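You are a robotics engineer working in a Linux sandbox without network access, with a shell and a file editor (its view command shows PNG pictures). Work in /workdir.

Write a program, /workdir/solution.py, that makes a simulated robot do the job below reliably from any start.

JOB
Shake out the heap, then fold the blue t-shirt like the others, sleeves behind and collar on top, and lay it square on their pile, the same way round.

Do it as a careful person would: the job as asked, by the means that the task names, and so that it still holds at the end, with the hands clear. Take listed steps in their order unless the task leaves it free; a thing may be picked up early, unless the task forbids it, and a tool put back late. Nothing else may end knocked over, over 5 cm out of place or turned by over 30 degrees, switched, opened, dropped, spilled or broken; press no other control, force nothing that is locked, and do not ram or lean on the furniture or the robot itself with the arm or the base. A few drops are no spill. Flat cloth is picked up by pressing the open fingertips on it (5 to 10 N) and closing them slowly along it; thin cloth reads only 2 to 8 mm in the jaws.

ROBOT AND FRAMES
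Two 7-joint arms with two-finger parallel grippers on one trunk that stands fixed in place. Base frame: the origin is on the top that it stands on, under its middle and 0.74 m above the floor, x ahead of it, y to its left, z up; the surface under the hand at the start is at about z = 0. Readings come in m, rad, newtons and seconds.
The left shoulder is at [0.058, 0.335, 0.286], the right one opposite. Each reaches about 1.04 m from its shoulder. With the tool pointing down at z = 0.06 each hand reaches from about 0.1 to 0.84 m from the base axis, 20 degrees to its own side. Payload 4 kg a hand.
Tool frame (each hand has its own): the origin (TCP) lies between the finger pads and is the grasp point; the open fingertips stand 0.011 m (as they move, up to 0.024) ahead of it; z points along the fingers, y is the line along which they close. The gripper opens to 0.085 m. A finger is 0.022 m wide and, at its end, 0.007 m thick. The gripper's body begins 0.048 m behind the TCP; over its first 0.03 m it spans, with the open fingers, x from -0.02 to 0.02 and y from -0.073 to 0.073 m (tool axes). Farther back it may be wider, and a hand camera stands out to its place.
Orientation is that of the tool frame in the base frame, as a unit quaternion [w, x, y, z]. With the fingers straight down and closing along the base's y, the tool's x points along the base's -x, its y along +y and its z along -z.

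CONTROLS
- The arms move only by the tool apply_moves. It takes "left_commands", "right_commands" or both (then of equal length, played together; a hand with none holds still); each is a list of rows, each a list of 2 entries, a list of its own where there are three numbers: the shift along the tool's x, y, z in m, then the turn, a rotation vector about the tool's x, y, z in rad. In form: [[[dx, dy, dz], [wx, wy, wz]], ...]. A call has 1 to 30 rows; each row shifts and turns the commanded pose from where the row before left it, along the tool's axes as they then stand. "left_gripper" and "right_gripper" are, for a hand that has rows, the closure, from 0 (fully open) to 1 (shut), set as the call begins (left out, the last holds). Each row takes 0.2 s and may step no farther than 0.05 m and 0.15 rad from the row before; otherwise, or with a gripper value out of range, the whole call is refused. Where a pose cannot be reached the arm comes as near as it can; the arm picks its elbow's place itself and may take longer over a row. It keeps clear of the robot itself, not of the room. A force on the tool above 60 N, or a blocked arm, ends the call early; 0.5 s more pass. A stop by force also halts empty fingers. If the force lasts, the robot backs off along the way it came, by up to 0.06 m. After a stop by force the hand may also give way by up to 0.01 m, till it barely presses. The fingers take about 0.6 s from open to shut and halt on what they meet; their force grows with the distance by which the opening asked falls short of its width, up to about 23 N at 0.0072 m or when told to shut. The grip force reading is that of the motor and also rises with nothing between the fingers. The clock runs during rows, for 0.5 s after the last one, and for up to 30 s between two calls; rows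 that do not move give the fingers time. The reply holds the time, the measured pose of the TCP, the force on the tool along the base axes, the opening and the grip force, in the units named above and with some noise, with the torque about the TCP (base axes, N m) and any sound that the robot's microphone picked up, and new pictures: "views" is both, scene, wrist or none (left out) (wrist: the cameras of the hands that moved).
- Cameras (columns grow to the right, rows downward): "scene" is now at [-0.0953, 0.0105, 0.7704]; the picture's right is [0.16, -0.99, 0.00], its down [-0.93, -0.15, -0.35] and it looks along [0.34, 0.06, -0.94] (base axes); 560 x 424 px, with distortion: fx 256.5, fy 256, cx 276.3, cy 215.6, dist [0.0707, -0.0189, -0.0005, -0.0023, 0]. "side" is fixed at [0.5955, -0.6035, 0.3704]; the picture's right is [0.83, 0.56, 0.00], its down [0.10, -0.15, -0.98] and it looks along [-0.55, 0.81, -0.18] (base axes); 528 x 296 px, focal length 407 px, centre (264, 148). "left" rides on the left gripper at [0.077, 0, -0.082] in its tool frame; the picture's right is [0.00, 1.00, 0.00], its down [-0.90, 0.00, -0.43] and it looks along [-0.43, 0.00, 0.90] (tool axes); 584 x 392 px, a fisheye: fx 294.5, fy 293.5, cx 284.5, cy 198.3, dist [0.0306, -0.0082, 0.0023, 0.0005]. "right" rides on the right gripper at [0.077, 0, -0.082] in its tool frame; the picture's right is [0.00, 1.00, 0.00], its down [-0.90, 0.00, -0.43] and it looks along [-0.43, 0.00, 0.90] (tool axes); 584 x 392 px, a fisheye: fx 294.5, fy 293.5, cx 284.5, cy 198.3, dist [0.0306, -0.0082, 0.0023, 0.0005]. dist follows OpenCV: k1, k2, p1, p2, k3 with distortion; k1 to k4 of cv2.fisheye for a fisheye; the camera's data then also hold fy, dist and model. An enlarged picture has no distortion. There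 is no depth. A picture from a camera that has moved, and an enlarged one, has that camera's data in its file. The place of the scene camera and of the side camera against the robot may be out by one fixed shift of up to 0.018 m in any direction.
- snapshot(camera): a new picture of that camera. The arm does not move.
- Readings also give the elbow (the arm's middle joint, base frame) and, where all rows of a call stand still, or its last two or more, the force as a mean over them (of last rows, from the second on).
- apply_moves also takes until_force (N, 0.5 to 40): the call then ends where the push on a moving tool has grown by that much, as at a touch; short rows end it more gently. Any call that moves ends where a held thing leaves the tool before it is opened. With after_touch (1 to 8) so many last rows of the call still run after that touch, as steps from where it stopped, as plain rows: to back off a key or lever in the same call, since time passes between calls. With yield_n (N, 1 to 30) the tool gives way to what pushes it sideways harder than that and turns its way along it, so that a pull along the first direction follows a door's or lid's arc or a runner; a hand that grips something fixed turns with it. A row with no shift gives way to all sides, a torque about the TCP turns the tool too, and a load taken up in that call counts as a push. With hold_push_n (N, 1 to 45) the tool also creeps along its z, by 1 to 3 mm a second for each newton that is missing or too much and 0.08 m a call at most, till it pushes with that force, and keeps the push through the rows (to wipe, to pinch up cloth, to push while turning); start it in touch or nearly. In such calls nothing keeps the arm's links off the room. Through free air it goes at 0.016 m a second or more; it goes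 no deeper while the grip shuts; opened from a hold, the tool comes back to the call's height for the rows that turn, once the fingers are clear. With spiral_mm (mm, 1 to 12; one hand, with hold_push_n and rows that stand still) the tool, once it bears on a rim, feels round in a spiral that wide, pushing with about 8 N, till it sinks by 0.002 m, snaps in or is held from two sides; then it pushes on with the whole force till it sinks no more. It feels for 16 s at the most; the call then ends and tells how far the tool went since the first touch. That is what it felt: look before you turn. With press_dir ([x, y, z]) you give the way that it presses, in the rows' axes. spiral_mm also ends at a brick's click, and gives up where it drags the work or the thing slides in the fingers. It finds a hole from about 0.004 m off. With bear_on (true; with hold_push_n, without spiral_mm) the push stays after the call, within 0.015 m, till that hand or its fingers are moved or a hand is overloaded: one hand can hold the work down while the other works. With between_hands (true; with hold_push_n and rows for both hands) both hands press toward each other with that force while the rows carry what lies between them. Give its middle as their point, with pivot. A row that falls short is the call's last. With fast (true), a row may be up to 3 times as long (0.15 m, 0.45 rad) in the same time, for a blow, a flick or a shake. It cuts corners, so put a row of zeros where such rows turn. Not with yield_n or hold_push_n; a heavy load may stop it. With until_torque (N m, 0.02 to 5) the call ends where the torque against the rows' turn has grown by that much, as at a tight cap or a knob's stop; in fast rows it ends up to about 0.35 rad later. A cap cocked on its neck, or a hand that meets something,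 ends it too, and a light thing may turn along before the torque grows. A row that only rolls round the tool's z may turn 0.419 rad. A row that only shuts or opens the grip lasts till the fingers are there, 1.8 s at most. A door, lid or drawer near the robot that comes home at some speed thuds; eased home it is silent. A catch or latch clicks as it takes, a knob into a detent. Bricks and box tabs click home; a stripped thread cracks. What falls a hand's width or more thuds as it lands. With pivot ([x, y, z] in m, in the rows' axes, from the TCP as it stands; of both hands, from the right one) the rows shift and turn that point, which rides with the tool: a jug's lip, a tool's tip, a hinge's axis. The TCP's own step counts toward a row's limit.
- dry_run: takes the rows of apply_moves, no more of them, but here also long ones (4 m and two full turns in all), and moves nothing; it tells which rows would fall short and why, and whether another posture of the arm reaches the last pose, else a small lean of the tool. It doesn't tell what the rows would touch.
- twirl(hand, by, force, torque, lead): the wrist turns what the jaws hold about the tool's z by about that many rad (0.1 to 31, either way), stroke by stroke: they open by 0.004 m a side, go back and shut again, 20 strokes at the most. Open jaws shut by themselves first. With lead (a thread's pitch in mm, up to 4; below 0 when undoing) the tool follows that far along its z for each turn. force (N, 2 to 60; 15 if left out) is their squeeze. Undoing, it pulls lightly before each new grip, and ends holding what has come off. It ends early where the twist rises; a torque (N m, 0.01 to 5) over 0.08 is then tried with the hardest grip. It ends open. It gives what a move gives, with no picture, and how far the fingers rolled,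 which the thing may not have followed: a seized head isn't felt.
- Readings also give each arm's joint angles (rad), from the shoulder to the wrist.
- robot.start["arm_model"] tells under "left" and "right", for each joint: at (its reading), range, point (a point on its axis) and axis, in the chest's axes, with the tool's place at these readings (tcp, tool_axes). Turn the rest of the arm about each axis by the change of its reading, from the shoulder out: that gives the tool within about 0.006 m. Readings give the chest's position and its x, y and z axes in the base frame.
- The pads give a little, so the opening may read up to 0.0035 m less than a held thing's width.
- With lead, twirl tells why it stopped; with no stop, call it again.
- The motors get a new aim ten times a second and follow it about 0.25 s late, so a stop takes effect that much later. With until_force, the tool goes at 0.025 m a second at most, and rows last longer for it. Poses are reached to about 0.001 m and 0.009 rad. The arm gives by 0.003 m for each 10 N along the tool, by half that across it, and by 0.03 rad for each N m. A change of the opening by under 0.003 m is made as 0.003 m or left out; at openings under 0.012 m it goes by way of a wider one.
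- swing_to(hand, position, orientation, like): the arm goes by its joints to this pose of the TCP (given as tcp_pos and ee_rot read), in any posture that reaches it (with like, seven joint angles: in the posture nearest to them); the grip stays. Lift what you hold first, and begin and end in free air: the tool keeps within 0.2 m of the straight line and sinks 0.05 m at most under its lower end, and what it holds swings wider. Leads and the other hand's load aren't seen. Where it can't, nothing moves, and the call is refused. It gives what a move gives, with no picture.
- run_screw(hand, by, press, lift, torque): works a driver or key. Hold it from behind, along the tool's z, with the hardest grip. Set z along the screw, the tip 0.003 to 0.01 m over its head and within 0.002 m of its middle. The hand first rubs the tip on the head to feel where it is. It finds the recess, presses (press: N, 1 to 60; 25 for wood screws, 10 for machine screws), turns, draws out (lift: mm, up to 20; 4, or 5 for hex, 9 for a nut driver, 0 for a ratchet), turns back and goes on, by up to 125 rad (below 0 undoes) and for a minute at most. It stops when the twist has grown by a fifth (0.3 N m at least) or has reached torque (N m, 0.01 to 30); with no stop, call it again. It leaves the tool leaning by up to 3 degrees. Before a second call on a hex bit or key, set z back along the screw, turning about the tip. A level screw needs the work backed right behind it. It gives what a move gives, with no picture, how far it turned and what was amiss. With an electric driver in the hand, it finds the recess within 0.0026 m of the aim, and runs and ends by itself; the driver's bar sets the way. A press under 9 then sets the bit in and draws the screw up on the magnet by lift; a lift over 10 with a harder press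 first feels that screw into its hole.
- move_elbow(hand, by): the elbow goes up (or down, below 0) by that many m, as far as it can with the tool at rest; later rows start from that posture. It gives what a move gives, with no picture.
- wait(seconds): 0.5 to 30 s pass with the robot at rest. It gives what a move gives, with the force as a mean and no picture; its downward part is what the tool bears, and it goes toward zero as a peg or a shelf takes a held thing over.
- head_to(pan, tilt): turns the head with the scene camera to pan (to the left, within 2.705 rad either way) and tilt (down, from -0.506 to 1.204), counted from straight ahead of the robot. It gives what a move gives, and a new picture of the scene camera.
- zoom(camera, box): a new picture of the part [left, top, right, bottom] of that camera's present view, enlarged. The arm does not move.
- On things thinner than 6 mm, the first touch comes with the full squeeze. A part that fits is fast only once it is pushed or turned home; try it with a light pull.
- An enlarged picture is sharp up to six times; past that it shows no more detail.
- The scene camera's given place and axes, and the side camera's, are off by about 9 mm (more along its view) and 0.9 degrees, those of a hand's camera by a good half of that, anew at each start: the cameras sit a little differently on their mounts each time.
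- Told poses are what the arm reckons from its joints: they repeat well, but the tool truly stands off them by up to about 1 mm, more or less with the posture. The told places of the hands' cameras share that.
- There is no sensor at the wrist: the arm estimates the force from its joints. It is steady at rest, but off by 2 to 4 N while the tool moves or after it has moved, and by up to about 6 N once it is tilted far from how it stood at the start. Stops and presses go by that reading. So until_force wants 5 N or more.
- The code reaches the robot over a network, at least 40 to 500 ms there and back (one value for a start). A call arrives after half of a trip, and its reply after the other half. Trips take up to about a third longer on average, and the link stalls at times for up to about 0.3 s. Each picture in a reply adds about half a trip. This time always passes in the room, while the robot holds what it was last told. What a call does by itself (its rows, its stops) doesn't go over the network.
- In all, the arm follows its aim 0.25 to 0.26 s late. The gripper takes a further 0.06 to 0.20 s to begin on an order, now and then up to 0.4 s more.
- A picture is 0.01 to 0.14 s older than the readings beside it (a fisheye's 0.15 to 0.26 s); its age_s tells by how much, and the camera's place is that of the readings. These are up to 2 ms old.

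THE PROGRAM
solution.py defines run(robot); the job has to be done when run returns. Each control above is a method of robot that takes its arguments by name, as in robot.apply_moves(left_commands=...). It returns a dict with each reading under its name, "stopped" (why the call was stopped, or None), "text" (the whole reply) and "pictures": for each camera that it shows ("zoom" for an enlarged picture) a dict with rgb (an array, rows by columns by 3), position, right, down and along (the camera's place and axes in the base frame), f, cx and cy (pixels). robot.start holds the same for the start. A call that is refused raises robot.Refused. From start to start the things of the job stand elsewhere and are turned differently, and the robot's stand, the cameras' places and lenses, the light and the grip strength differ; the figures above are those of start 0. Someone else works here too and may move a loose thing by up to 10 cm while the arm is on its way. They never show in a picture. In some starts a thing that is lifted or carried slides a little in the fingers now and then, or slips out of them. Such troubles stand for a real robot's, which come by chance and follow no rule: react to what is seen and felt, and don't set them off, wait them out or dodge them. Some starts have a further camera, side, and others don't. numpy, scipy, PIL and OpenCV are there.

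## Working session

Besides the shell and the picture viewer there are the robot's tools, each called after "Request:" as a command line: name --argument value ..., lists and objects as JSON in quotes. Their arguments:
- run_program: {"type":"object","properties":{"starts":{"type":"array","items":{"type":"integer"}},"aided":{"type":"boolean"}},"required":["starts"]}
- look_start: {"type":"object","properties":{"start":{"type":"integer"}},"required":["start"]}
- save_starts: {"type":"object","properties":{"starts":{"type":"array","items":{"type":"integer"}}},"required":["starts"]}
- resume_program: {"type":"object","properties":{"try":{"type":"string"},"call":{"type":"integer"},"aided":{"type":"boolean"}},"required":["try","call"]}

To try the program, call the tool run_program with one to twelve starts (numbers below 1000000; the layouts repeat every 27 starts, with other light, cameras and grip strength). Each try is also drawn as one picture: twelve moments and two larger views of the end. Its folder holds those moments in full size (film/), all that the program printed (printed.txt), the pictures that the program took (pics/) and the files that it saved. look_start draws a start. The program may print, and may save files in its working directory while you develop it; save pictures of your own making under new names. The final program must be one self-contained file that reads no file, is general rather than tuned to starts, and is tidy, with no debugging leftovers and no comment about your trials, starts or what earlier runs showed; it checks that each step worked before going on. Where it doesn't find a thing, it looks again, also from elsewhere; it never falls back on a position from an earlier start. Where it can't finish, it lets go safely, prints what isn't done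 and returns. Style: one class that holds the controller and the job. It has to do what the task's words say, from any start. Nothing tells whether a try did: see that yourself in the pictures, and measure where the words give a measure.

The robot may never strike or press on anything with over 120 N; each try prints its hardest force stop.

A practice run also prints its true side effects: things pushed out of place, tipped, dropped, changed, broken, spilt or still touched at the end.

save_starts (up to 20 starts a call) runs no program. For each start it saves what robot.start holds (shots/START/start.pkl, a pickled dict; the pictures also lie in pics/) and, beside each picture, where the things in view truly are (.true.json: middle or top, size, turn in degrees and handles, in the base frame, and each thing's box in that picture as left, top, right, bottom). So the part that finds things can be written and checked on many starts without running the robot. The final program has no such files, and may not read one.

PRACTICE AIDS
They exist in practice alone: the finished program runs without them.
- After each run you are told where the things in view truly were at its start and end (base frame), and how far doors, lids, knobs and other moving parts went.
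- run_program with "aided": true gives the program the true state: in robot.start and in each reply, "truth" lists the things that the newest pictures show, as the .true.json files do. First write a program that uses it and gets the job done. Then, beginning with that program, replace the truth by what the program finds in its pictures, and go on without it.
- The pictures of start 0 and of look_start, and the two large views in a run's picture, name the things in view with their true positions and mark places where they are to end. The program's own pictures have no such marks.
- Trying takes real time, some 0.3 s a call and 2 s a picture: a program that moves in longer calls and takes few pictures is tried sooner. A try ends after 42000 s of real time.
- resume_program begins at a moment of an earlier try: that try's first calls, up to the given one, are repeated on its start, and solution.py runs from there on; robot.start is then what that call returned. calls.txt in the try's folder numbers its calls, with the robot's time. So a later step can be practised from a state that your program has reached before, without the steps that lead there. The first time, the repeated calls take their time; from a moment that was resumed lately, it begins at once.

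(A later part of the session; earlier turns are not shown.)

```bash
cd /workdir/dev; cat src/e_cloth.py; cat dbg.py; cat x2.py
```

```text
    # ---- Handling cloth ----

    @staticmethod
    def approach(place, yaw, floor=0.0):
        """Three waypoints down to the cloth."""
        return [waypoint(place, 0.15, yaw, CARRY), waypoint(place, floor + 0.04, yaw, PINCH),
                waypoint(place, floor + 0.008, yaw, PINCH)]

    def set_down(self, place, yaw, ahead, floor=0.0):
        """Three waypoints that tip the held pleat over ahead, and draw the fingers out from under it."""
        lean = self.LEAN * ahead
        return [waypoint(place, floor + 0.012, yaw, PLACE, lean),
                waypoint(place + self.WIPE * ahead, floor + 0.03, yaw, PLACE, lean),
                waypoint(place + self.WIPE * ahead, floor + 0.15, yaw, CARRY)]

    def holding(self, hands):
        return all(self.state[hand + "_finger_gap"] > 0.0012 for hand in hands)

    def pinch(self, plan, shirt, gap, sweep=(0, 0)):
        """Follows a plan down to the cloth, presses, and shuts the jaws while they sweep that far along it."""
        picture = self.set_out(plan, gap=gap, views="scene")["pictures"]["scene"]
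        if self.has_moved(self.blue, shirt.overview, picture):
            raise Setback("the shirt has been moved")
        self.follow(plan, 1, 2)
        self.follow(plan, 2, 3, step=0.02)
        self.move({hand: [] for hand in plan.hands}, rest=3, hold_push_n=7)
        self.move(self.shifted({hand: [np.r_[sweep, 0]] for hand in plan.hands}), step=0.006, gap=0, hold_push_n=7)
        if not self.holding(plan.hands):
            self.move({hand: [] for hand in plan.hands}, rest=2, hold_push_n=7)
        if not self.holding(plan.hands):
            raise Setback("the cloth was not caught")

    def let_go(self, plan):
        """Opens the jaws at the end of a plan's set_down, and goes on to the parking places."""
        last = len(plan.keys) - 1
        self.follow(plan, last - 3, last - 2, step=0.015, gap=0.02, rest=2)
        self.follow(plan, last - 2, last)

    # ---- Shaking out ----

    def far_ends(self, shirt, slant):
        """Grips at the two ends of the shirt's longest extent, or of one at that slant to it."""
        middle = shirt.points.mean(0)
        one, other = np.unravel_index(length(shirt.rim[:, None] - shirt.rim).argmax(), (len(shirt.rim),) * 2)
        frame = box(middle, bearing(shirt.rim[one] - shirt.rim[other]) + slant, (0, 0))
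        for _ in range(2):
            along, across = local(frame, shirt.points).T
            ends = placed(frame, [[end - sense * self.HEAP_INSET, across[sense * (end - along) < 0.014].mean()]
                                  for sense, end in ((1, along.max()), (-1, along.min()))])
            frame.angle = bearing(ends[0] - ends[1])
        return ends

    def corner(self, shirt, frame, near, outward):
        """The shirt's outermost point that way round about a place, all in the frame's axes."""
        rim = local(frame, shirt.rim)
        return rim[(rim @ outward - 10 * np.maximum(length(rim - near) - 0.05, 0)).argmax()]

    def hem_corners(self, shirt, frame):
        inset = np.array([0.017, -self.HEM_GAP / 2 - 0.003] if self.HEM_ALONG else [self.HEM_GAP / 2 + 0.003, -0.017])
        grips = [self.corner(shirt, frame, OUTLINE[0] * (1, side), (-1, side)) + inset * (1, side) for side in (1, -1)]
        return placed(frame, grips), frame.angle + np.pi / 2 * (not self.HEM_ALONG)

    def hang_up(self, shirt, grips, yaw, gap):
        """Lifts the shirt by two places, draws it taut and shakes it. With no yaw given, the cameras face away."""
        span = length(grips[0] - grips[1])
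        choices = []
        for pair in (grips, grips[::-1]):
            line = bearing(pair[0] - pair[1])
            turn = wrap(np.pi / 2 - line)
            if abs(turn) < 1.9:
                yaws = {hand: line + np.pi * (hand == "left") if yaw is None else yaw for hand in HANDS}
                choices.append({hand: self.approach(grip, yaws[hand]) + [waypoint(grip, 0.12, yaws[hand], CARRY), waypoint(
                    self.middle + (0, SIDE[hand] * span / 2), HANG_HEIGHT, yaws[hand] + turn, LOOSE if yaw is None else CARRY,
                    (0, 0.15 * SIDE[hand]))] for hand, grip in zip(HANDS, pair)})
        plan = self.plans(choices, [self.basin], back=False, flip=2 * np.pi if yaw is None else np.pi)[0]
        self.pinch(plan, shirt, gap)
        self.follow(plan, 3, 5)
        if self.holding(HANDS):
            self.move(self.shifted({hand: [(0, SIDE[hand] * (0.5 - span) / 2, 0)] for hand in HANDS}), step=0.01, until_force=6)
        strokes = np.array([(0, 0, 0), *self.SHAKE * 2, (0, 0, 0), (0, 0, 0), (0, 0, 0)])
        self.travel(self.shifted({hand: strokes - (0, SIDE[hand] * self.SLACK, 0) for hand in HANDS}), step=0.145, fast=True)

    def print_shows(self):
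        """Whether the shirt, hanging by its hem, turns its front to the robot."""
        middle = np.mean([self.here(hand)[:3] for hand in HANDS], 0)
        across, down = np.meshgrid(np.arange(-0.08, 0.08, CELL), np.arange(0.17, 0.38, CELL))
        points = middle + np.stack([0 * down, across, -down], -1)
        colours, _ = self.sample(self.picture("scene"), points)
        return self.yellow(colours).sum() * CELL ** 2 > 3e-4

    def lay_out(self, spots, depth, freedom):
        """Trails the hanging shirt down on the best of the spots, so that the side facing the held edge's way is under."""
        now = {hand: self.here(hand) for hand in HANDS}
        span, found = length(now["left"][:2] - now["right"][:2]), []
        for room, place, angle in spots[:4]:
            ahead, turn, routes = -unit(angle), wrap(2 * angle) / 2, {}
            for hand in HANDS:
                end, yaw = place + SIDE[hand] * span / 2 * unit(np.pi / 2 + turn), now[hand][3] + turn
                route = [now[hand], waypoint(end - (depth + self.DRAG) * ahead, depth + 0.04, yaw, freedom),
                         waypoint(end - (depth + self.DRAG - 0.03) * ahead, depth - 0.02, yaw, freedom),
                         waypoint(end - 0.045 * ahead, 0.035, yaw, CARRY, 0.8 * self.LEAN * ahead),
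                         *self.set_down(end, yaw, ahead)]
                routes[hand] = route + [self.parked(hand, route[-1])]
            plan = self.plan(routes, [self.basin])
            found.append((plan.cost - 600 * min(room, 0.05), plan))
        plan = min(found, key=lambda entry: entry[0])[1]
        self.follow(plan, 0, 4)
        self.let_go(plan)

    def shake_by_ends(self, shirt, slant):
        self.hang_up(shirt, self.far_ends(shirt, slant), None, self.HEAP_GAP)
        self.lay_out(self.rough_spots, 0.31, LOOSE)

    def shake_by_hem(self, shirt, frame):
        self.hang_up(shirt, *self.hem_corners(shirt, frame), self.HEM_GAP)
        outward = self.print_shows()
        self.lay_out([spot for spot in self.flat_spots if (np.cos(spot[2]) > 0) == outward], SHIRT_LENGTH - 0.02, CARRY)

    # ---- Folding ----

    def fold_plan(self, grips, heading, crease, gap, floor):
        """A plan that takes two grips over to the far side of the line through crease."""
        ahead, yaw, routes = unit(heading), heading + np.pi / 2, []
        for grip in grips:
            held = grip + self.SWEEP * gap * ahead
            radius = (crease - grip) @ ahead - gap / 2
            arc = [waypoint(held + along * radius * ahead, 0.01 + up * radius, yaw, CARRY, lean * self.LEAN * ahead)
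                   for along, up, lean in ((0.35, 0.6, 0), (1, 0.85, 0.4), (1.6, 0.6, 0.8))]
            end = held + (2 * radius - self.BEND) * ahead
            routes.append(self.approach(grip, yaw) + arc + self.set_down(end, yaw, ahead, floor))
        choices = [dict(zip(HANDS, pair)) for pair in (routes, routes[::-1]) if pair[0][0][1] > pair[1][0][1] - 0.12]
        return self.plans(choices, [self.basin])[0]

    def fold(self, shirt, grips, heading, crease, gap, floor):
        plan = self.fold_plan(grips, heading, crease, gap, floor)
        self.pinch(plan, shirt, gap, self.SWEEP * gap * unit(heading))
        self.follow(plan, 3, 7, step=0.03)
        self.let_go(plan)

    def fold_side(self, shirt, frame, side):
        gap = self.SIDE_GAP
        hem = self.corner(shirt, frame, OUTLINE[0] * (1, side), (-1, side)) + (0.017, -side * (gap / 2 + 0.003))
        sleeve = self.corner(shirt, frame, OUTLINE[2] * (1, side), (0, side)) - (0, side * (gap / 2 + 0.008))
        crease = placed(frame, (0, side * self.pile.half[1]))
        self.fold(shirt, placed(frame, [hem, sleeve]), frame.angle - side * np.pi / 2, crease, gap, 0.005)

    def fold_hem(self, shirt, frame):
        gap = self.END_GAP
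        grips = [self.corner(shirt, frame, (0, side * self.pile.half[1]), (-1, side)) + (gap / 2 + 0.003, -side * 0.017)
                 for side in (1, -1)]
        crease = placed(frame, (local(frame, shirt.rim)[:, 0].max() - 2 * self.pile.half[0] + 0.006, 0))
        self.fold(shirt, placed(frame, grips), frame.angle, crease, gap, 0.012)

    def squared(self, shirt, angle):
        """The rectangle that the folded shirt fills, facing about that way, with the collar's rise included."""
        near = box_distance(box(shirt.points.mean(0), 0, (0.3, 0.3)), shirt.places) < 0
        window = np.ix_(near.any(1), near.any(0))
        shape = self.best_rectangle(2.0 * shirt.mask[window] - 1, shirt.places[window], shirt.points.mean(0),
                                    angle + np.radians(np.arange(-14, 14.1, 1)))
        return box(placed(shape, (COLLAR_RISE / 2, 0)), shape.angle, shape.half + (COLLAR_RISE / 2, 0))

    # ---- Laying the folded shirt on the pile ----

    def round_the_shoulder(self, hand, start, goal, outside):
        """Places on the way from start to goal round an arm's own column, on its inner or its outer side."""
        column = self.shoulder[hand][:2]
        first, last = self.azimuth(hand, start), self.azimuth(hand, goal)
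        last += 2 * np.pi * SIDE[hand] * (1 if outside else -1) * ((last * SIDE[hand] < 0) == outside)
        shares = np.linspace(0, 1, int(abs(last - first) / 0.6) + 3)[1:-1]
        angles = first + shares * (last - first)
        radii = length(start - column) + shares * (length(goal - column) - length(start - column))
        inward = np.maximum(-SIDE[hand] * np.sin(angles), 1e-3)
        radii = np.minimum(np.maximum(radii, 0.27 if outside else 0.18), 0.18 / inward + np.maximum(np.cos(angles) - 0.3, 0))
        return column + radii[:, None] * unit(angles), shares

    def pile_routes(self, packet):
        """Routes that take the packet by the middle of its fold and trail it over the pile, collar side up."""
        ahead, size = -unit(self.pile.angle), 2 * packet.half[0]
        grip = placed(packet, (self.PACKET_INSET - packet.half[0], 0))
        yaw, hang = packet.angle + np.pi / 2, size + PILE_HEIGHT + 0.02
        end = self.pile.centre + (size / 2 - self.PACKET_TAKE) * ahead
        begin = end - (size + 0.005) * ahead
        trail = self.PACKET_LEAN * ahead
        choices = []
        hand = min(HANDS, key=lambda hand: length(self.pile.centre - self.shoulder[hand][:2]))
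        for outside, turns in itertools.product((False, True), (-1, 0, 1)):
            places, shares = self.round_the_shoulder(hand, packet.centre, begin, outside)
            turn = wrap(self.pile.angle - packet.angle - np.pi) + 2 * np.pi * turns
            if abs(turn + self.azimuth(hand, grip) - np.unwrap(self.azimuth(hand, np.vstack([grip, places, begin, end])))[-1]) > 4.8:
                continue
            route = [*self.approach(grip, yaw, 0.006),
                     waypoint((grip + packet.centre) / 2, size / 2, yaw, CARRY), waypoint(packet.centre, hang + 0.02, yaw, CARRY),
                     *(waypoint(place, hang + 0.03, yaw + share * turn, LOOSE) for place, share in zip(places, shares)),
                     waypoint(begin, hang, yaw + turn, PLACE, trail / 2),
                     waypoint(begin + 0.03 * ahead, hang - 0.05, yaw + turn, PLACE, trail / 2),
                     waypoint(end - 0.02 * ahead, PILE_HEIGHT + 0.035, yaw + turn, PLACE, trail),
                     waypoint(end, PILE_HEIGHT + 0.022, yaw + turn, PLACE, trail),
                     waypoint(end + 0.045 * ahead, PILE_HEIGHT + 0.035, yaw + turn, PLACE, trail),
                     waypoint(end + 0.045 * ahead, PILE_HEIGHT + 0.09, yaw + turn, CARRY, trail / 2),
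                     waypoint(self.pile.centre, 0.2, yaw + turn, CARRY)]
            choices.append({hand: route})
        return choices

    def stack(self, shirt, packet):
        plan = self.plans(self.pile_routes(packet), [self.basin], back=False)[0]
        last = len(plan.keys) - 1
        self.pinch(plan, shirt, self.PACKET_GAP, self.PACKET_SWEEP * unit(packet.angle))
        self.follow(plan, 3, 5, step=0.03)
        self.follow(plan, 5, last - 6)
        self.turn_head(self.pile_view)
        self.follow(plan, last - 6, last - 3, step=0.025)
        self.follow(plan, last - 3, last - 2, step=0.015, gap=self.PACKET_OPEN, rest=2)
        self.follow(plan, last - 2, last)
        self.travel({hand: poses[::-1] for hand, poses in self.stretch_of(plan, 4, last - 6).items()})
        self.park()

    HEAP_INSET, HEAP_GAP, HEM_GAP, HEM_ALONG, SIDE_GAP, END_GAP = 0.016, 0.04, 0.03, True, 0.03, 0.04
    LEAN, WIPE, SWEEP, BEND, DRAG, SLACK = 0.5, 0.03, 0.5, 0.006, 0.05, 0.006
    SHAKE = [(0.09, 0, -0.03), (0, 0, 0.015)]
    PACKET_INSET, PACKET_TAKE, PACKET_LEAN, PACKET_GAP, PACKET_SWEEP, PACKET_OPEN = 0.02, 0.02, 0.55, 0.05, 0.0, 0.03


import os, sys, time, pickle


class Dev(ShirtFolder):
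    def __init__(self, robot):
        super().__init__(robot)
        self.st = int(os.environ.get('ST') or os.getcwd().split('start')[-1].split('_')[0])
        self.n, self.t0, self.truth = 0, time.time(), robot.start.get('truth') or []
        self.logf = open(os.environ.get('LOG', 'log.txt'), 'w'); self.k = 0; self.out = os.environ.get('OUT', '')

    def log(self, *a):
        print(*a, file=self.logf, flush=True)

    def thing(self, word):
        return next((t for t in self.truth if word in t['name']), None)

    def call(self, control, **kw):
        t = time.time(); self.n += 1
        try:
            out = super().call(control, **kw)
        except self.robot.Refused as e:
            self.log(self.n, control, 'REFUSED', e); raise
        rows = max([len(v) for k, v in kw.items() if k.endswith('commands')] or [0])
        who = '<'.join([f.name for f in __import__('traceback').extract_stack()[-2::-1] if f.name not in ('move', 'travel', 'call')][:3])
        self.log('%d %s[%s] %s clock %s real %.0f/%.0f %s' % (self.n, control, rows or '', who, out.get('clock'), time.time() - t, time.time() - self.t0, 'STOP ' + out['stopped'] if out.get('stopped') else ''))
        if 'left_tcp_pos' in out and control in ('apply_moves', 'swing_to'):
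            for h in HANDS:
                if h + '_commands' in kw or kw.get('hand') == h:
                    w = self.here(h)
                    self.log('    ', h[0], 'tip', w[:3].round(4).tolist(), 'yaw/lean', w[3:6].round(2).tolist(), 'F', out[h + '_force'], 'gap', out[h + '_finger_gap'], out[h + '_finger_force'], np.round(out[h + '_joint angles'], 1).tolist())
        for l in out['text'].split('\n'):
            if not l.startswith(('clock', 'left_', 'right_', 'chest', 'head pan', 'left joints', 'right joints', 'taken')) and 'cy of its own' not in l and l != out.get('stopped'): self.log('     |', l)
        if out.get('truth'):
            self.truth = [t for t in self.truth if t['name'] not in [u['name'] for u in out['truth']]] + out['truth']
            t = self.thing('blue t')
            line = str((t['own_corners'], t['neck'], t['lies_open'], t['top_z'])) if t else ''
            if line != getattr(self, 'tline', ''): self.log('     T', line)
            self.tline = line
        return out

    def plans(self, *a, **k):
        t = time.time(); found = super().plans(*a, **k)
        self.log('  PLANS', [round(float(p.cost)) for p in found[:5]], 'of', len(found), '%.1fs' % (time.time() - t))
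        return found

    def follow(self, plan, first, last, **options):
        who = sys._getframe(1).f_code.co_name
        if first == 0: self.log('  PLAN cost %.0f' % plan.cost)
        if who in ('fold', 'stack', 'lay_out') and 'views' not in options: options['views'] = 'both'
        if who == 'fold':
            self.picture('left'); self.picture('right'); super().follow(plan, first, first + 2, **options); first += 2
        if who == 'stack' and first == 3: self.picture('left')
        if who == 'stack' and options.get('step') == 0.025: super().follow(plan, first, first + 1, **options); first += 1
        reply = super().follow(plan, first, last, **options)
        miss = max(length(self.pose(h)[0] - a.tcp[plan.keys[last]]) for h, a in plan.arms.items())
        if miss > 0.005: self.log('  MISS %.3f' % miss)
        return reply

    def look(self, *a, **k):
        shirt = super().look(*a, **k); self.k += 1
        self.log('  LOOK', self.k, 'share %.2f' % shirt.share, 'printed', shirt.printed, self.thing('blue t'))
        pickle.dump(dict(picture=shirt.picture, overview=shirt.overview, rim=shirt.rim, mount=self.mount, table=self.table, pile=self.pile, basin=self.basin, truth=self.truth, n=self.n), open(self.out + 'look%02d.pkl' % self.k, 'wb'))
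        return shirt

    def save(self):
        pickle.dump({k: v for k, v in vars(self).items() if k not in ('robot', 'logf', 'state', 'truth')}, open(self.out + 'self.pkl', 'wb'))


def run(robot):
    f = Dev(robot)
    try:
        trial(f, robot)
    except Exception as e:
        import traceback; f.log(traceback.format_exc()); print('ERR', repr(e)[:150], traceback.extract_tb(e.__traceback__)[-1].lineno)
    print('real', round(time.time() - f.t0), 'clock', f.state['clock'])


VARIANTS = [
    dict(HEAP_INSET=0.016, HEM_ALONG=True, HEM_GAP=0.03, SIDE_GAP=0.03, END_GAP=0.04, PACKET_INSET=0.02, PACKET_GAP=0.05),
    dict(HEAP_INSET=0.016, HEM_ALONG=False, HEM_GAP=0.03, SIDE_GAP=0.022, END_GAP=0.03, PACKET_INSET=0.015, PACKET_GAP=0.04, SHAKE=[(0.02, 0, -0.08), (0, 0, 0.02)]),
    dict(HEAP_INSET=0.013, HEM_ALONG=True, HEM_GAP=0.024, SIDE_GAP=0.04, END_GAP=0.04, PACKET_INSET=0.03, PACKET_GAP=0.07, DRAG=0.07),
    dict(HEAP_INSET=0.013, HEM_ALONG=False, HEM_GAP=0.024, SIDE_GAP=0.03, END_GAP=0.05, SWEEP=0.25, PACKET_INSET=0.025, PACKET_GAP=0.04, DRAG=0.07),
    dict(HEAP_INSET=0.02, HEM_ALONG=True, HEM_GAP=0.04, SIDE_GAP=0.03, END_GAP=0.03, LEAN=0.3, PACKET_INSET=0.005, PACKET_GAP=0.05, PACKET_SWEEP=0.02, SHAKE=[(0.02, 0, -0.08), (0, 0, 0.02)]),
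    dict(HEAP_INSET=0.02, HEM_ALONG=False, HEM_GAP=0.04, SIDE_GAP=0.024, END_GAP=0.04, LEAN=0.65, PACKET_INSET=0.012, PACKET_GAP=0.03, PACKET_SWEEP=0.01)]
ORDER = [28, 31, 32, 43, 46, 51]


def trial(f, robot):
    V = VARIANTS[ORDER.index(f.st) if f.st in ORDER else f.st % 6]; vars(f).update(V); f.log(V)
    f.survey(); f.log('table', f.table, 'pile', f.pile, 'mount', f.mount)
    f.make_room(); f.log('basin', f.basin, f.thing('basin'), 'middle', f.middle, 'spots', [(round(r, 3), p.round(2).tolist(), round(np.degrees(a))) for r, p, a in f.flat_spots])
    f.save()
    story, ends, hems = [], 0, 0
    try:
        for attempt in range(5):
            try:
                shirt = f.look(); misfit, frame = f.fit_outline(shirt, 0.16); L = local(frame, shirt.rim)[:, 0].max()
                f.log('  STATE misfit %.4f L %.3f' % (misfit, L), frame); story.append('%.2f/%.0f' % (shirt.share, 1000 * misfit))
                if misfit < 0.008 and L > 0.38 and not shirt.printed and shirt.share > 0.85: break
                if attempt == 4: return
                if misfit < 0.009: story.append('hem'); f.shake_by_hem(shirt, frame)
                else: story.append('ends'); ends += 1; f.shake_by_ends(shirt, [0, 0.7, -0.7, 0, 1][ends - 1])
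            except Setback as e:
                story.append(str(e)[:30]); f.log('  SETBACK', e); f.park()
        else:
            return
        f.heaped = False
        def refit(shirt, frame):
            s, t = local(frame, shirt.points).T
            top = s > s.max() - 0.04; frame.angle += t[top].mean() / 0.4
            return frame
        frame = refit(shirt, frame)
        for step in ('a', 'b', 'hem', 'stack'):
            for again in range(2):
                try:
                    if step == 'hem':
                        sq = f.squared(shirt, frame.angle); f.log('  STRIP', sq); story.append('strip %s' % (2 * sq.half).round(3))
                        frame = box(placed(sq, (-sq.half[0], 0)), sq.angle, (0, 0)); f.fold_hem(shirt, frame)
                    elif step == 'stack':
                        sq = f.squared(shirt, frame.angle); f.log('  PACKET', sq); story.append('packet %s' % (2 * sq.half).round(3))
                        f.stack(shirt, sq)
                    else:
                        f.fold_side(shirt, frame, 1 if step == 'a' else -1)
                    break
                except Setback as e:
                    story.append(step + ':' + str(e)[:30]); f.log('  SETBACK', e); f.park(); shirt = f.look()
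            if step != 'stack': shirt = f.look(height=0.004 if step != 'hem' else 0.01)
        shirt = f.look(f.pile_view, 0.05); sq = f.squared(shirt, f.pile.angle)
        story.append('on pile %s off %s turn %.2f' % ((2 * sq.half).round(3), local(f.pile, sq.centre).round(3), sq.angle - f.pile.angle))
    finally:
        print(story); f.log(story)
        f.park(); f.restore_basin()
```

```bash
cd /workdir/dev; cat mock2.py; cat t_two.py; cat t_two2.py; cat draw.py; cat load.py; cat looks.py; cat sheet.py; cat all2.sh; ls ../runs; cat kin.py
```

```text
import pickle, json, sys, os, glob, numpy as np, cv2, time
from mock0 import *
from layouts import layout
PILES={0:(-0.156,0.427,14),2:(-0.12,0.454,40),3:(-0.17,0.233,60),5:(-0.187,0.243,29),6:(-0.262,0.166,42),7:(-0.113,0.171,22),9:(-0.131,0.165,80),13:(-0.251,0.255,25),16:(-0.189,0.276,52),19:(-0.229,0.112,113),24:(-0.096,0.179,24),25:(-0.171,0.402,73)}
def rd(b):
    p={k:np.array(v) if isinstance(v,list) else v for k,v in json.load(open(b+'.json')).items()}; p['rgb']=cv2.imread(b+'.png')[:,:,::-1].copy(); return p
class M(Mock):
    """pictures of run 007 where there are any"""
    def __init__(s,st):
        super().__init__(st); s.pan=0; s.gap={h:0.085 for h in s.arm}; s.w={h:0 for h in s.arm}
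        N=[n[:-4] for n in sorted(glob.glob(f'/workdir/runs/007_start{st if st in (27,34,36,127,52,33) else 27}/pics/*.png')) if '/000' not in n]
        Z=[n for n in N if n.endswith('zoom')]; S=[n for n in N if n.endswith('scene')]; bef=lambda z:[x for x in S if x<z][-1]
        s.P=dict(front=rd(bef(Z[0])),zf=rd(Z[0]),back=rd(bef(Z[1])),zb=rd(Z[1]),**{h:[rd(n) for n in N if n.endswith(h)][:2] for h in s.arm})
    def rep(s,txt=''):
        o=super().rep(txt)
        for h in s.arm: o[h+'_finger_gap']=max(s.gap[h],0.004)
        o['pictures']={'scene':s.P['back' if s.pan else 'front']}; return o
    def apply_moves(s,**kw):
        for h in s.arm:
            if h+'_gripper' in kw: assert 0<=kw[h+'_gripper']<=1,kw[h+'_gripper']; s.gap[h]=0.085*(1-kw[h+'_gripper'])
        json.dumps(kw)
        if 'until_force' in kw:
            for h in s.arm:
                if h+'_commands' in kw: r=kw[h+'_commands']; kw[h+'_commands']=r[:max(len(r)-(5 if len(r)>14 else 11),1)]
        return super().apply_moves(**kw)
    def head_to(s,pan,tilt): s.pan=pan; return s.rep()
    def dry_run(s,**k): return dict(text='every row is in reach')
    def snapshot(s,camera):
        if camera=='scene': return dict(text='clock',pictures=s.rep()['pictures'])
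        s.w[camera]+=1; return dict(text='clock',pictures={camera:s.P[camera][(s.w[camera]-1)%2]})
    def zoom(s,camera,box): json.dumps(box); return dict(text='clock',pictures={'zoom':s.P['zb' if s.pan else 'zf']})
def main(st):
    ns={}; exec(compile(open('/workdir/solution.py').read(),'/workdir/solution.py','exec'),ns); globals().update({k:v for k,v in ns.items() if k in ('box','placed','OUTLINE','local','unit','length','bearing','lifted','HANDS','CELL','BASIN_HALF')})
    Dev=ns['Dev']; real=st in (27,34,36,127,52,33); L=layout(st)
    class D(Dev):
        poly=None
        def synth(s,poly,pic):
            pic=dict(pic,camera='scene'); pic['rgb']=np.full_like(pic['rgb'],150); cv2.fillPoly(pic['rgb'],[(s.project(pic,lifted(poly,0.003))*16).astype(np.int32)],(50,110,150),cv2.LINE_AA,4); return pic
        def show(s,poly):
            s.poly=poly
            for k,q in (('front','front'),('zf','front'),('back','back'),('zb','back')): s.robot.P[k]=s.synth(poly,s.robot.P[q])
        def survey(s):
            if real: return super().survey()
            s.park(); s.table=box(*L['table']); x,y,a=PILES.get(st%27,(L['table'][0][0]-0.22,L['table'][0][1]+0.27,10+st*37%90)); s.pile=box((x,y),np.radians(a),(0.11,0.089),0.04); s.pile_view=dict(pan=2,tilt=1.2)
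            s.show(L['heap']+ns['turned'](unit(np.arange(0,6.28,0.2))*[0.078,0.115],L['table'][1]+np.pi/4))
        def find_basin(s,*a): return super().find_basin(*a) if real else (1,box(*L['basin'],0.085))
        def close_ups(s,*a):
            p=super().close_ups(*a); return p if s.poly is None else []
        def print_shows(s): super().print_shows(); return bool(int(os.environ.get('FACE',st%2)))
        def let_go(s,plan):
            a,b=(s.here(h) for h in HANDS); super().let_go(plan)
            if sys._getframe(1).f_code.co_name!='lay_out': return
            d=bearing(a[:2]-b[:2])+np.pi/2; back=plan.arms['left'].tcp[plan.keys[1]][:2]-a[:2]
            fr=box((a[:2]+b[:2])/2,d if unit(d)@back>0 else d+np.pi,(0,0)); s.log('  LAID',fr); s.lays=getattr(s,'lays',0)+1
            h=np.array([[-0.02,0.22],[0.03,0.22],[0.07,0.155],[0.29,0.152]])
            s.show(placed(fr,np.vstack([h,h[::-1]*(1,-1)]) if s.lays==1 else OUTLINE-(0.02,0)))
        def fold(s,shirt,grips,heading,crease,*a):
            super().fold(shirt,grips,heading,crease,*a); p=ns['along_edges'](s.poly,200); s.show(p-np.minimum((p-crease)@unit(heading),0)[:,None]*unit(heading))
        def stack(s,shirt,packet):
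            super().stack(shirt,packet); s.show(ns['box_corners'](s.pile))
    ns['Dev']=D
    os.environ['ST']=str(st); os.environ['LOG']='/tmp/mock%s.txt'%st; os.environ['OUT']='/tmp/m_'; ns['run'](M(st))
if __name__=='__main__':
    for st in sys.argv[1:]: main(int(st))
from load import *
from draw import PILES
os.environ['OMP_NUM_THREADS']='1'
f=folder(1)
HANG=(0.5,0.6,9); LAY=(0.3,0.6,9)
def routes(pile,edge,jaw,flips,a0=np.radians(20),w=0.075):
    out={}
    ahead=unit(pile.angle)*(1 if edge=='collar' else -1)
    end=pile.centre+0.095*ahead; begin=end-0.2*ahead; A=pile.angle
    for h,fl in zip(HANDS,flips):
        s=SIDE[h]
        def wp(c,z,a,fr): return waypoint(np.array(c)+s*w*unit(a+np.pi/2),z,a+jaw+fl,fr)
        c0=np.array([0.35,0.0])
        r=[wp(c0,0.15,a0,CARRY),wp(c0,0.01,a0,PINCH),wp(c0,0.28,a0,CARRY),wp((0.17,0.14),0.3,np.radians(60),HANG),wp((0.0,0.165),0.3,np.radians(70),HANG)]
        if begin[1]>0.33: r.append(wp((-0.17,0.29),0.3,(A+np.radians(50))/2,HANG))
        r+=[wp(begin,0.27,A,LAY),wp(end,0.065,A,LAY),wp(end+0.02*ahead,0.1,A,LAY)]
        out[h]=r
    return out
def explain(plan):
    T=plan.terms**2; n=(T.shape[1]-20)//2; o={}
    for i,h in enumerate('LR'):
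        t=T[:,i*n:(i+1)*n]; k=0
        for name,m in (('pos',3),('lean',3),('yaw',1),('lev',1),('roll',2),('lim',7),('floor',16),('steep',1),('body',18),('self',10)):
            v=t[:,k:k+m].sum(); k+=m
            if v>3: o[h+name]=round(v)
    if T[:,-20:].sum()>3: o['arms']=round(T[:,-20:].sum())
    o['smooth']=round(plan.cost-T.sum()); return o
if __name__=='__main__':
  for i in map(int,sys.argv[1].split(',')):
    x,y,a=PILES[i]; pile=box((x,y),np.radians(a),(0.11,0.089),0.04)
    for edge in ('collar','fold'):
        res=[]; t=time.time()
        for jaw in (0,np.pi/2):
            for fl in itertools.product((-np.pi,0,np.pi),(0,np.pi,2*np.pi)):
                R=routes(pile,edge,jaw,fl); d,_=f.densified(R)
                for rev in (0,-1):
                    g={'left':f.elbow_up('left',d['left'],rev),'right':f.elbow_up('right',d['right'])}
                    if max(np.abs(v[:,6]).max() for v in g.values())>3.9: continue
                    if rev: g['left'][:,2]=-2.8
                    p=f.plan(R,[pile],g); res.append((round(p.cost),round(jaw,1),np.round(np.array(fl)/np.pi).tolist(),rev,explain(p)))
        res.sort(key=lambda r:r[0]); print(i,edge,len(res),'%.0fs'%(time.time()-t),*res[:2],flush=True)
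from t_two import *
def detail(p):
    for n in range(len(p.terms)):
        s=''
        for h in HANDS:
            a=p.arms[h]; g=length(a.balls[n][:,None]-f.body[:,:3])-f.body[:,3]-ARM_RADII[:,None]; g=g[:18]; i,j=np.unravel_index(g.argmin(),g.shape)
            s+=f' {h[0]} {p.dense[h][n,:3].round(2)} up {(-a.axes[n,:2,2]).round(2)} q {a.joints[n].round(1)} b{i}-{f.body[j,:3].round(2)} {g.min():.3f}' if h=='right' else f' l q {a.joints[n].round(1)}'
        print(n,'%4.0f'%(p.terms[n]**2).sum(),s)
if __name__=='__main__':
  for i,edge,fl in ((1,'collar',(0,np.pi)),(25,'collar',(0,0))):
    x,y,a=PILES[i]; pile=box((x,y),np.radians(a),(0.11,0.089),0.04)
    p=f.plan(routes(pile,edge,np.pi/2,fl),[pile],rounds=100); print(p.cost); detail(p)
from load import *
PILES={0:(-0.156,0.427,14),1:(-0.128,0.451,43),4:(-0.103,0.446,16),2:(-0.12,0.454,40),3:(-0.17,0.233,60),5:(-0.187,0.243,29),6:(-0.262,0.166,42),7:(-0.113,0.171,22),9:(-0.131,0.165,80),13:(-0.251,0.255,25),16:(-0.189,0.276,52),19:(-0.229,0.112,113),24:(-0.096,0.179,24),25:(-0.171,0.402,73)}
def px(p,S=230): p=np.asarray(p,float); return np.round(np.stack([190-p[...,1]*S,200-p[...,0]*S],-1)).astype(np.int32)
def base(i):
    L=layout(i); im=np.full((370,380,3),255,np.uint8)
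    cv2.fillPoly(im,[px(box_corners(box(*L['table'])))],(200,220,235))
    cv2.polylines(im,[px(box_corners(box(*L['basin'])))],True,(90,90,90),1)
    for c,r in (((0,0),0.05),((0.06,0.335),0.05),((0.06,-0.335),0.05)): cv2.circle(im,px(c).tolist(),int(r*230),(0,0,0),-1)
    if i in PILES:
        x,y,a=PILES[i]; p=box((x,y),np.radians(a),(0.11,0.089)); cv2.fillPoly(im,[px(box_corners(p))],(0,200,230)); cv2.circle(im,px(placed(p,(0.09,0))).tolist(),5,(0,0,200),-1)
    cv2.circle(im,px((0.06,-0.335)).tolist(),int(0.7*230),(255,0,0),1)
    cv2.putText(im,str(i),(3,14),0,0.5,(0,0,255),1); return im
if __name__=='__main__':
    ims=[base(i) for i in sorted(PILES)]+[base(8),base(10)]
    cv2.imwrite('/tmp/a.png',np.vstack([np.hstack(ims[i:i+4]) for i in range(0,16,4)]))
import sys,time,pickle,json,os; sys.path.insert(0,'/workdir/dev')
PARTS=[n for n in ('a_head','b_motion','c_see','d_room','e_cloth','f_job') if os.path.exists('/workdir/dev/src/'+n+'.py')]
SRC=''.join(open('/workdir/dev/src/'+n+'.py').read() for n in PARTS)
exec(compile(SRC,'sol','exec'))
from layouts import layout
def pic(path,cam=None):
    p=json.load(open(path+'.json')); p['rgb']=cv2.imread(path+'.png')[:,:,::-1].copy(); p['camera']=cam or {'zoom':'scene'}.get(path.split('_')[-1],path.split('_')[-1]); return p
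def folder(st=1):
    class R: start=pickle.load(open(f'/workdir/shots/{st%27}/start.pkl','rb'))
    return ShirtFolder(R)
def show(im): return np.clip(np.transpose(im,(1,0,2))[::-1,::-1,::-1],0,255).astype(np.uint8).copy()
import glob,ast
def pics(run):
    return [n[:-4] for n in sorted(glob.glob(f'/workdir/runs/{run}/pics/*.png')) if not os.path.basename(n).startswith('000')]
def survey7(st):
    N=pics(f'007_start{st}'); Z=[n for n in N if n.endswith('zoom')]; S=[n for n in N if n.endswith('scene')]; W=[n for n in N if n.endswith(('left','right'))]
    before=lambda z: [s for s in S if s<z][-1]
    PT=[ast.literal_eval(l[3:]) for l in open(f'/workdir/runs/007_start{st}/log.txt') if l.startswith('PT')][-1]
    B=[ast.literal_eval(l[2:]) for l in open(f'/workdir/runs/007_start{st}/log.txt') if l.startswith('B ')]
    return SimpleNamespace(front=pic(before(Z[0])),zf=pic(Z[0]),back=pic(before(Z[1])),zb=pic(Z[1]),wr=[pic(w) for w in W[:4]],aside=pic(before(Z[2])),za=pic(Z[2]),hover=[pic(W[4]),pic(W[-1])],pw=pic(W[5]),PT=PT,Ba=B[3])
from load import *
def sheet(run,sts,out='/tmp/a.png',sel=None,cell=0.002,half=0.27):
    rows=[]
    for st in sts:
        f=folder(st); ims=[]
        N=sorted(glob.glob(f'/workdir/runs/{run}_start{st}/look*.pkl'))
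        for n in (N if sel is None else N[sel]):
            d=pickle.load(open(n,'rb')); f.mount=d['mount']; c=(d['rim'].min(0)+d['rim'].max(0))/2
            col,s,pl=f.top_view(d['picture'],box(c,0,(half,half)),cell,0.05 if c[0]<0.05 else 0.004); im=show(col*s[...,None]+128*~s[...,None])
            cv2.putText(im,f'{st}/{n[-6:-4]}',(3,14),0,0.5,(0,0,255),1); ims.append(im)
        rows.append(np.hstack(ims))
    w=max(r.shape[1] for r in rows); cv2.imwrite(out,np.vstack([np.pad(r,((0,0),(0,w-r.shape[1]),(0,0))) for r in rows]))
if __name__=='__main__':
    sheet(sys.argv[1],[int(a) for a in sys.argv[2].split(',')],sel=eval(sys.argv[3]) if len(sys.argv)>3 else None,cell=float(sys.argv[4]) if len(sys.argv)>4 else 0.002,half=float(sys.argv[5]) if len(sys.argv)>5 else 0.27)
import sys,cv2,numpy as np,glob
def sheet(paths,out='/tmp/a.png',cols=3,w=520):
    ims=[]
    for p in paths:
        im=cv2.imread(p); im=cv2.resize(im,(w,int(w*0.72)),interpolation=cv2.INTER_AREA); cv2.putText(im,p.split('/')[-3][-7:]+'/'+p.split('/')[-1][:-4],(3,14),0,0.5,(0,0,255),1); ims.append(im)
    while len(ims)%cols: ims.append(ims[0]*0)
    cv2.imwrite(out,np.vstack([np.hstack(ims[i:i+cols]) for i in range(0,len(ims),cols)]))
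if __name__=='__main__':
    run=sys.argv[1]; sheet([f'/workdir/runs/{run}/pics/{n}.png' for n in sys.argv[2].split(',')],cols=int(sys.argv[3]) if len(sys.argv)>3 else 3,w=int(sys.argv[4]) if len(sys.argv)>4 else 520)
#!/bin/bash
one(){ for st in "$@"; do out=$(OMP_NUM_THREADS=1 OPENBLAS_NUM_THREADS=1 python3 mock2.py $st | grep -E "ERR"); echo "$st $(grep 'PLAN cost' /tmp/mock$st.txt | awk '{printf "%s ",$3}') short $(grep -c SHORT /tmp/mock$st.txt) $(grep -o 'spots \[([^,]*' /tmp/mock$st.txt | grep -o '[-0-9.]*)$') $(grep LAID /tmp/mock$st.txt | tail -1 | grep -oE '[-0-9]+\.[0-9]{2}' | head -3 | tr '\n' ' ') $out"; done; }
one 0 1 2 3 5 6 7 9 11 13 > /tmp/o1 & one 16 19 20 24 25 26 54 60 61 73 > /tmp/o2; wait; cat /tmp/o1 /tmp/o2
003_start1
004_start0
004_start13
004_start16
004_start19
004_start2
004_start24
004_start25
004_start3
004_start5
004_start6
004_start7
004_start9
005_start1
005_start100
005_start19
005_start4
005_start46
005_start73
007_start127
007_start27
007_start33
007_start34
007_start36
007_start52
008_start28
008_start31
008_start32
008_start43
008_start46
008_start51
import numpy as np
from scipy.spatial.transform import Rotation as Rot
def rotm(axis, a):
    x,y,z=axis; c,s=np.cos(a),np.sin(a); C=1-c
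    return np.array([[c+x*x*C,x*y*C-z*s,x*z*C+y*s],[y*x*C+z*s,c+y*y*C,y*z*C-x*s],[z*x*C-y*s,z*y*C+x*s,c+z*z*C]])
class Arm:
    def __init__(s, start, h):
        m=start['arm_model'][h]; c=np.array(start['chest position'])
        s.at=np.array(m['at']); s.rng=np.array(m['range']); s.pt=np.array(m['point'])+c
        s.ax=np.array(m['axis']); s.ax/=np.linalg.norm(s.ax,axis=1)[:,None]
        s.tcp=np.array(m['tcp'])+c; s.R=Rot.from_matrix(np.array(m['tool_axes']).T).as_matrix()
    def fk(s,q):
        R=np.eye(3); t=np.zeros(3); P=[];A=[]
        for i in range(7):
            P.append(R@s.pt[i]+t); A.append(R@s.ax[i])
            Ri=rotm(s.ax[i],q[i]-s.at[i]); t=t+R@(s.pt[i]-Ri@s.pt[i]); R=R@Ri
        return R@s.tcp+t, R@s.R, np.array(P), np.array(A)
    def ik(s,p,R,q,it=30):
        q=np.array(q,float)
        for k in range(it):
            p0,R0,P,A=s.fk(q)
            e=np.r_[p-p0,0.3*Rot.from_matrix(R@R0.T).as_rotvec()]
            if np.linalg.norm(e)<1e-4: break
            J=np.vstack([np.cross(A,p0-P).T,0.3*A.T])
            w=np.ones(7)
            for _ in range(3):
                dq=w*(J.T@np.linalg.solve((J*w)@J.T+1e-4*np.eye(6),e))
                bad=((q+dq<s.rng[:,0])|(q+dq>s.rng[:,1]))&(w>0)
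                if not bad.any(): break
                w[bad]=0
            dq*=min(1,0.3/max(np.abs(dq).max(),1e-9))
            q=np.clip(q+dq,s.rng[:,0],s.rng[:,1])
        p0,R0,P,A=s.fk(q)
        return q,np.linalg.norm(p-p0),Rot.from_matrix(R@R0.T).magnitude()
```

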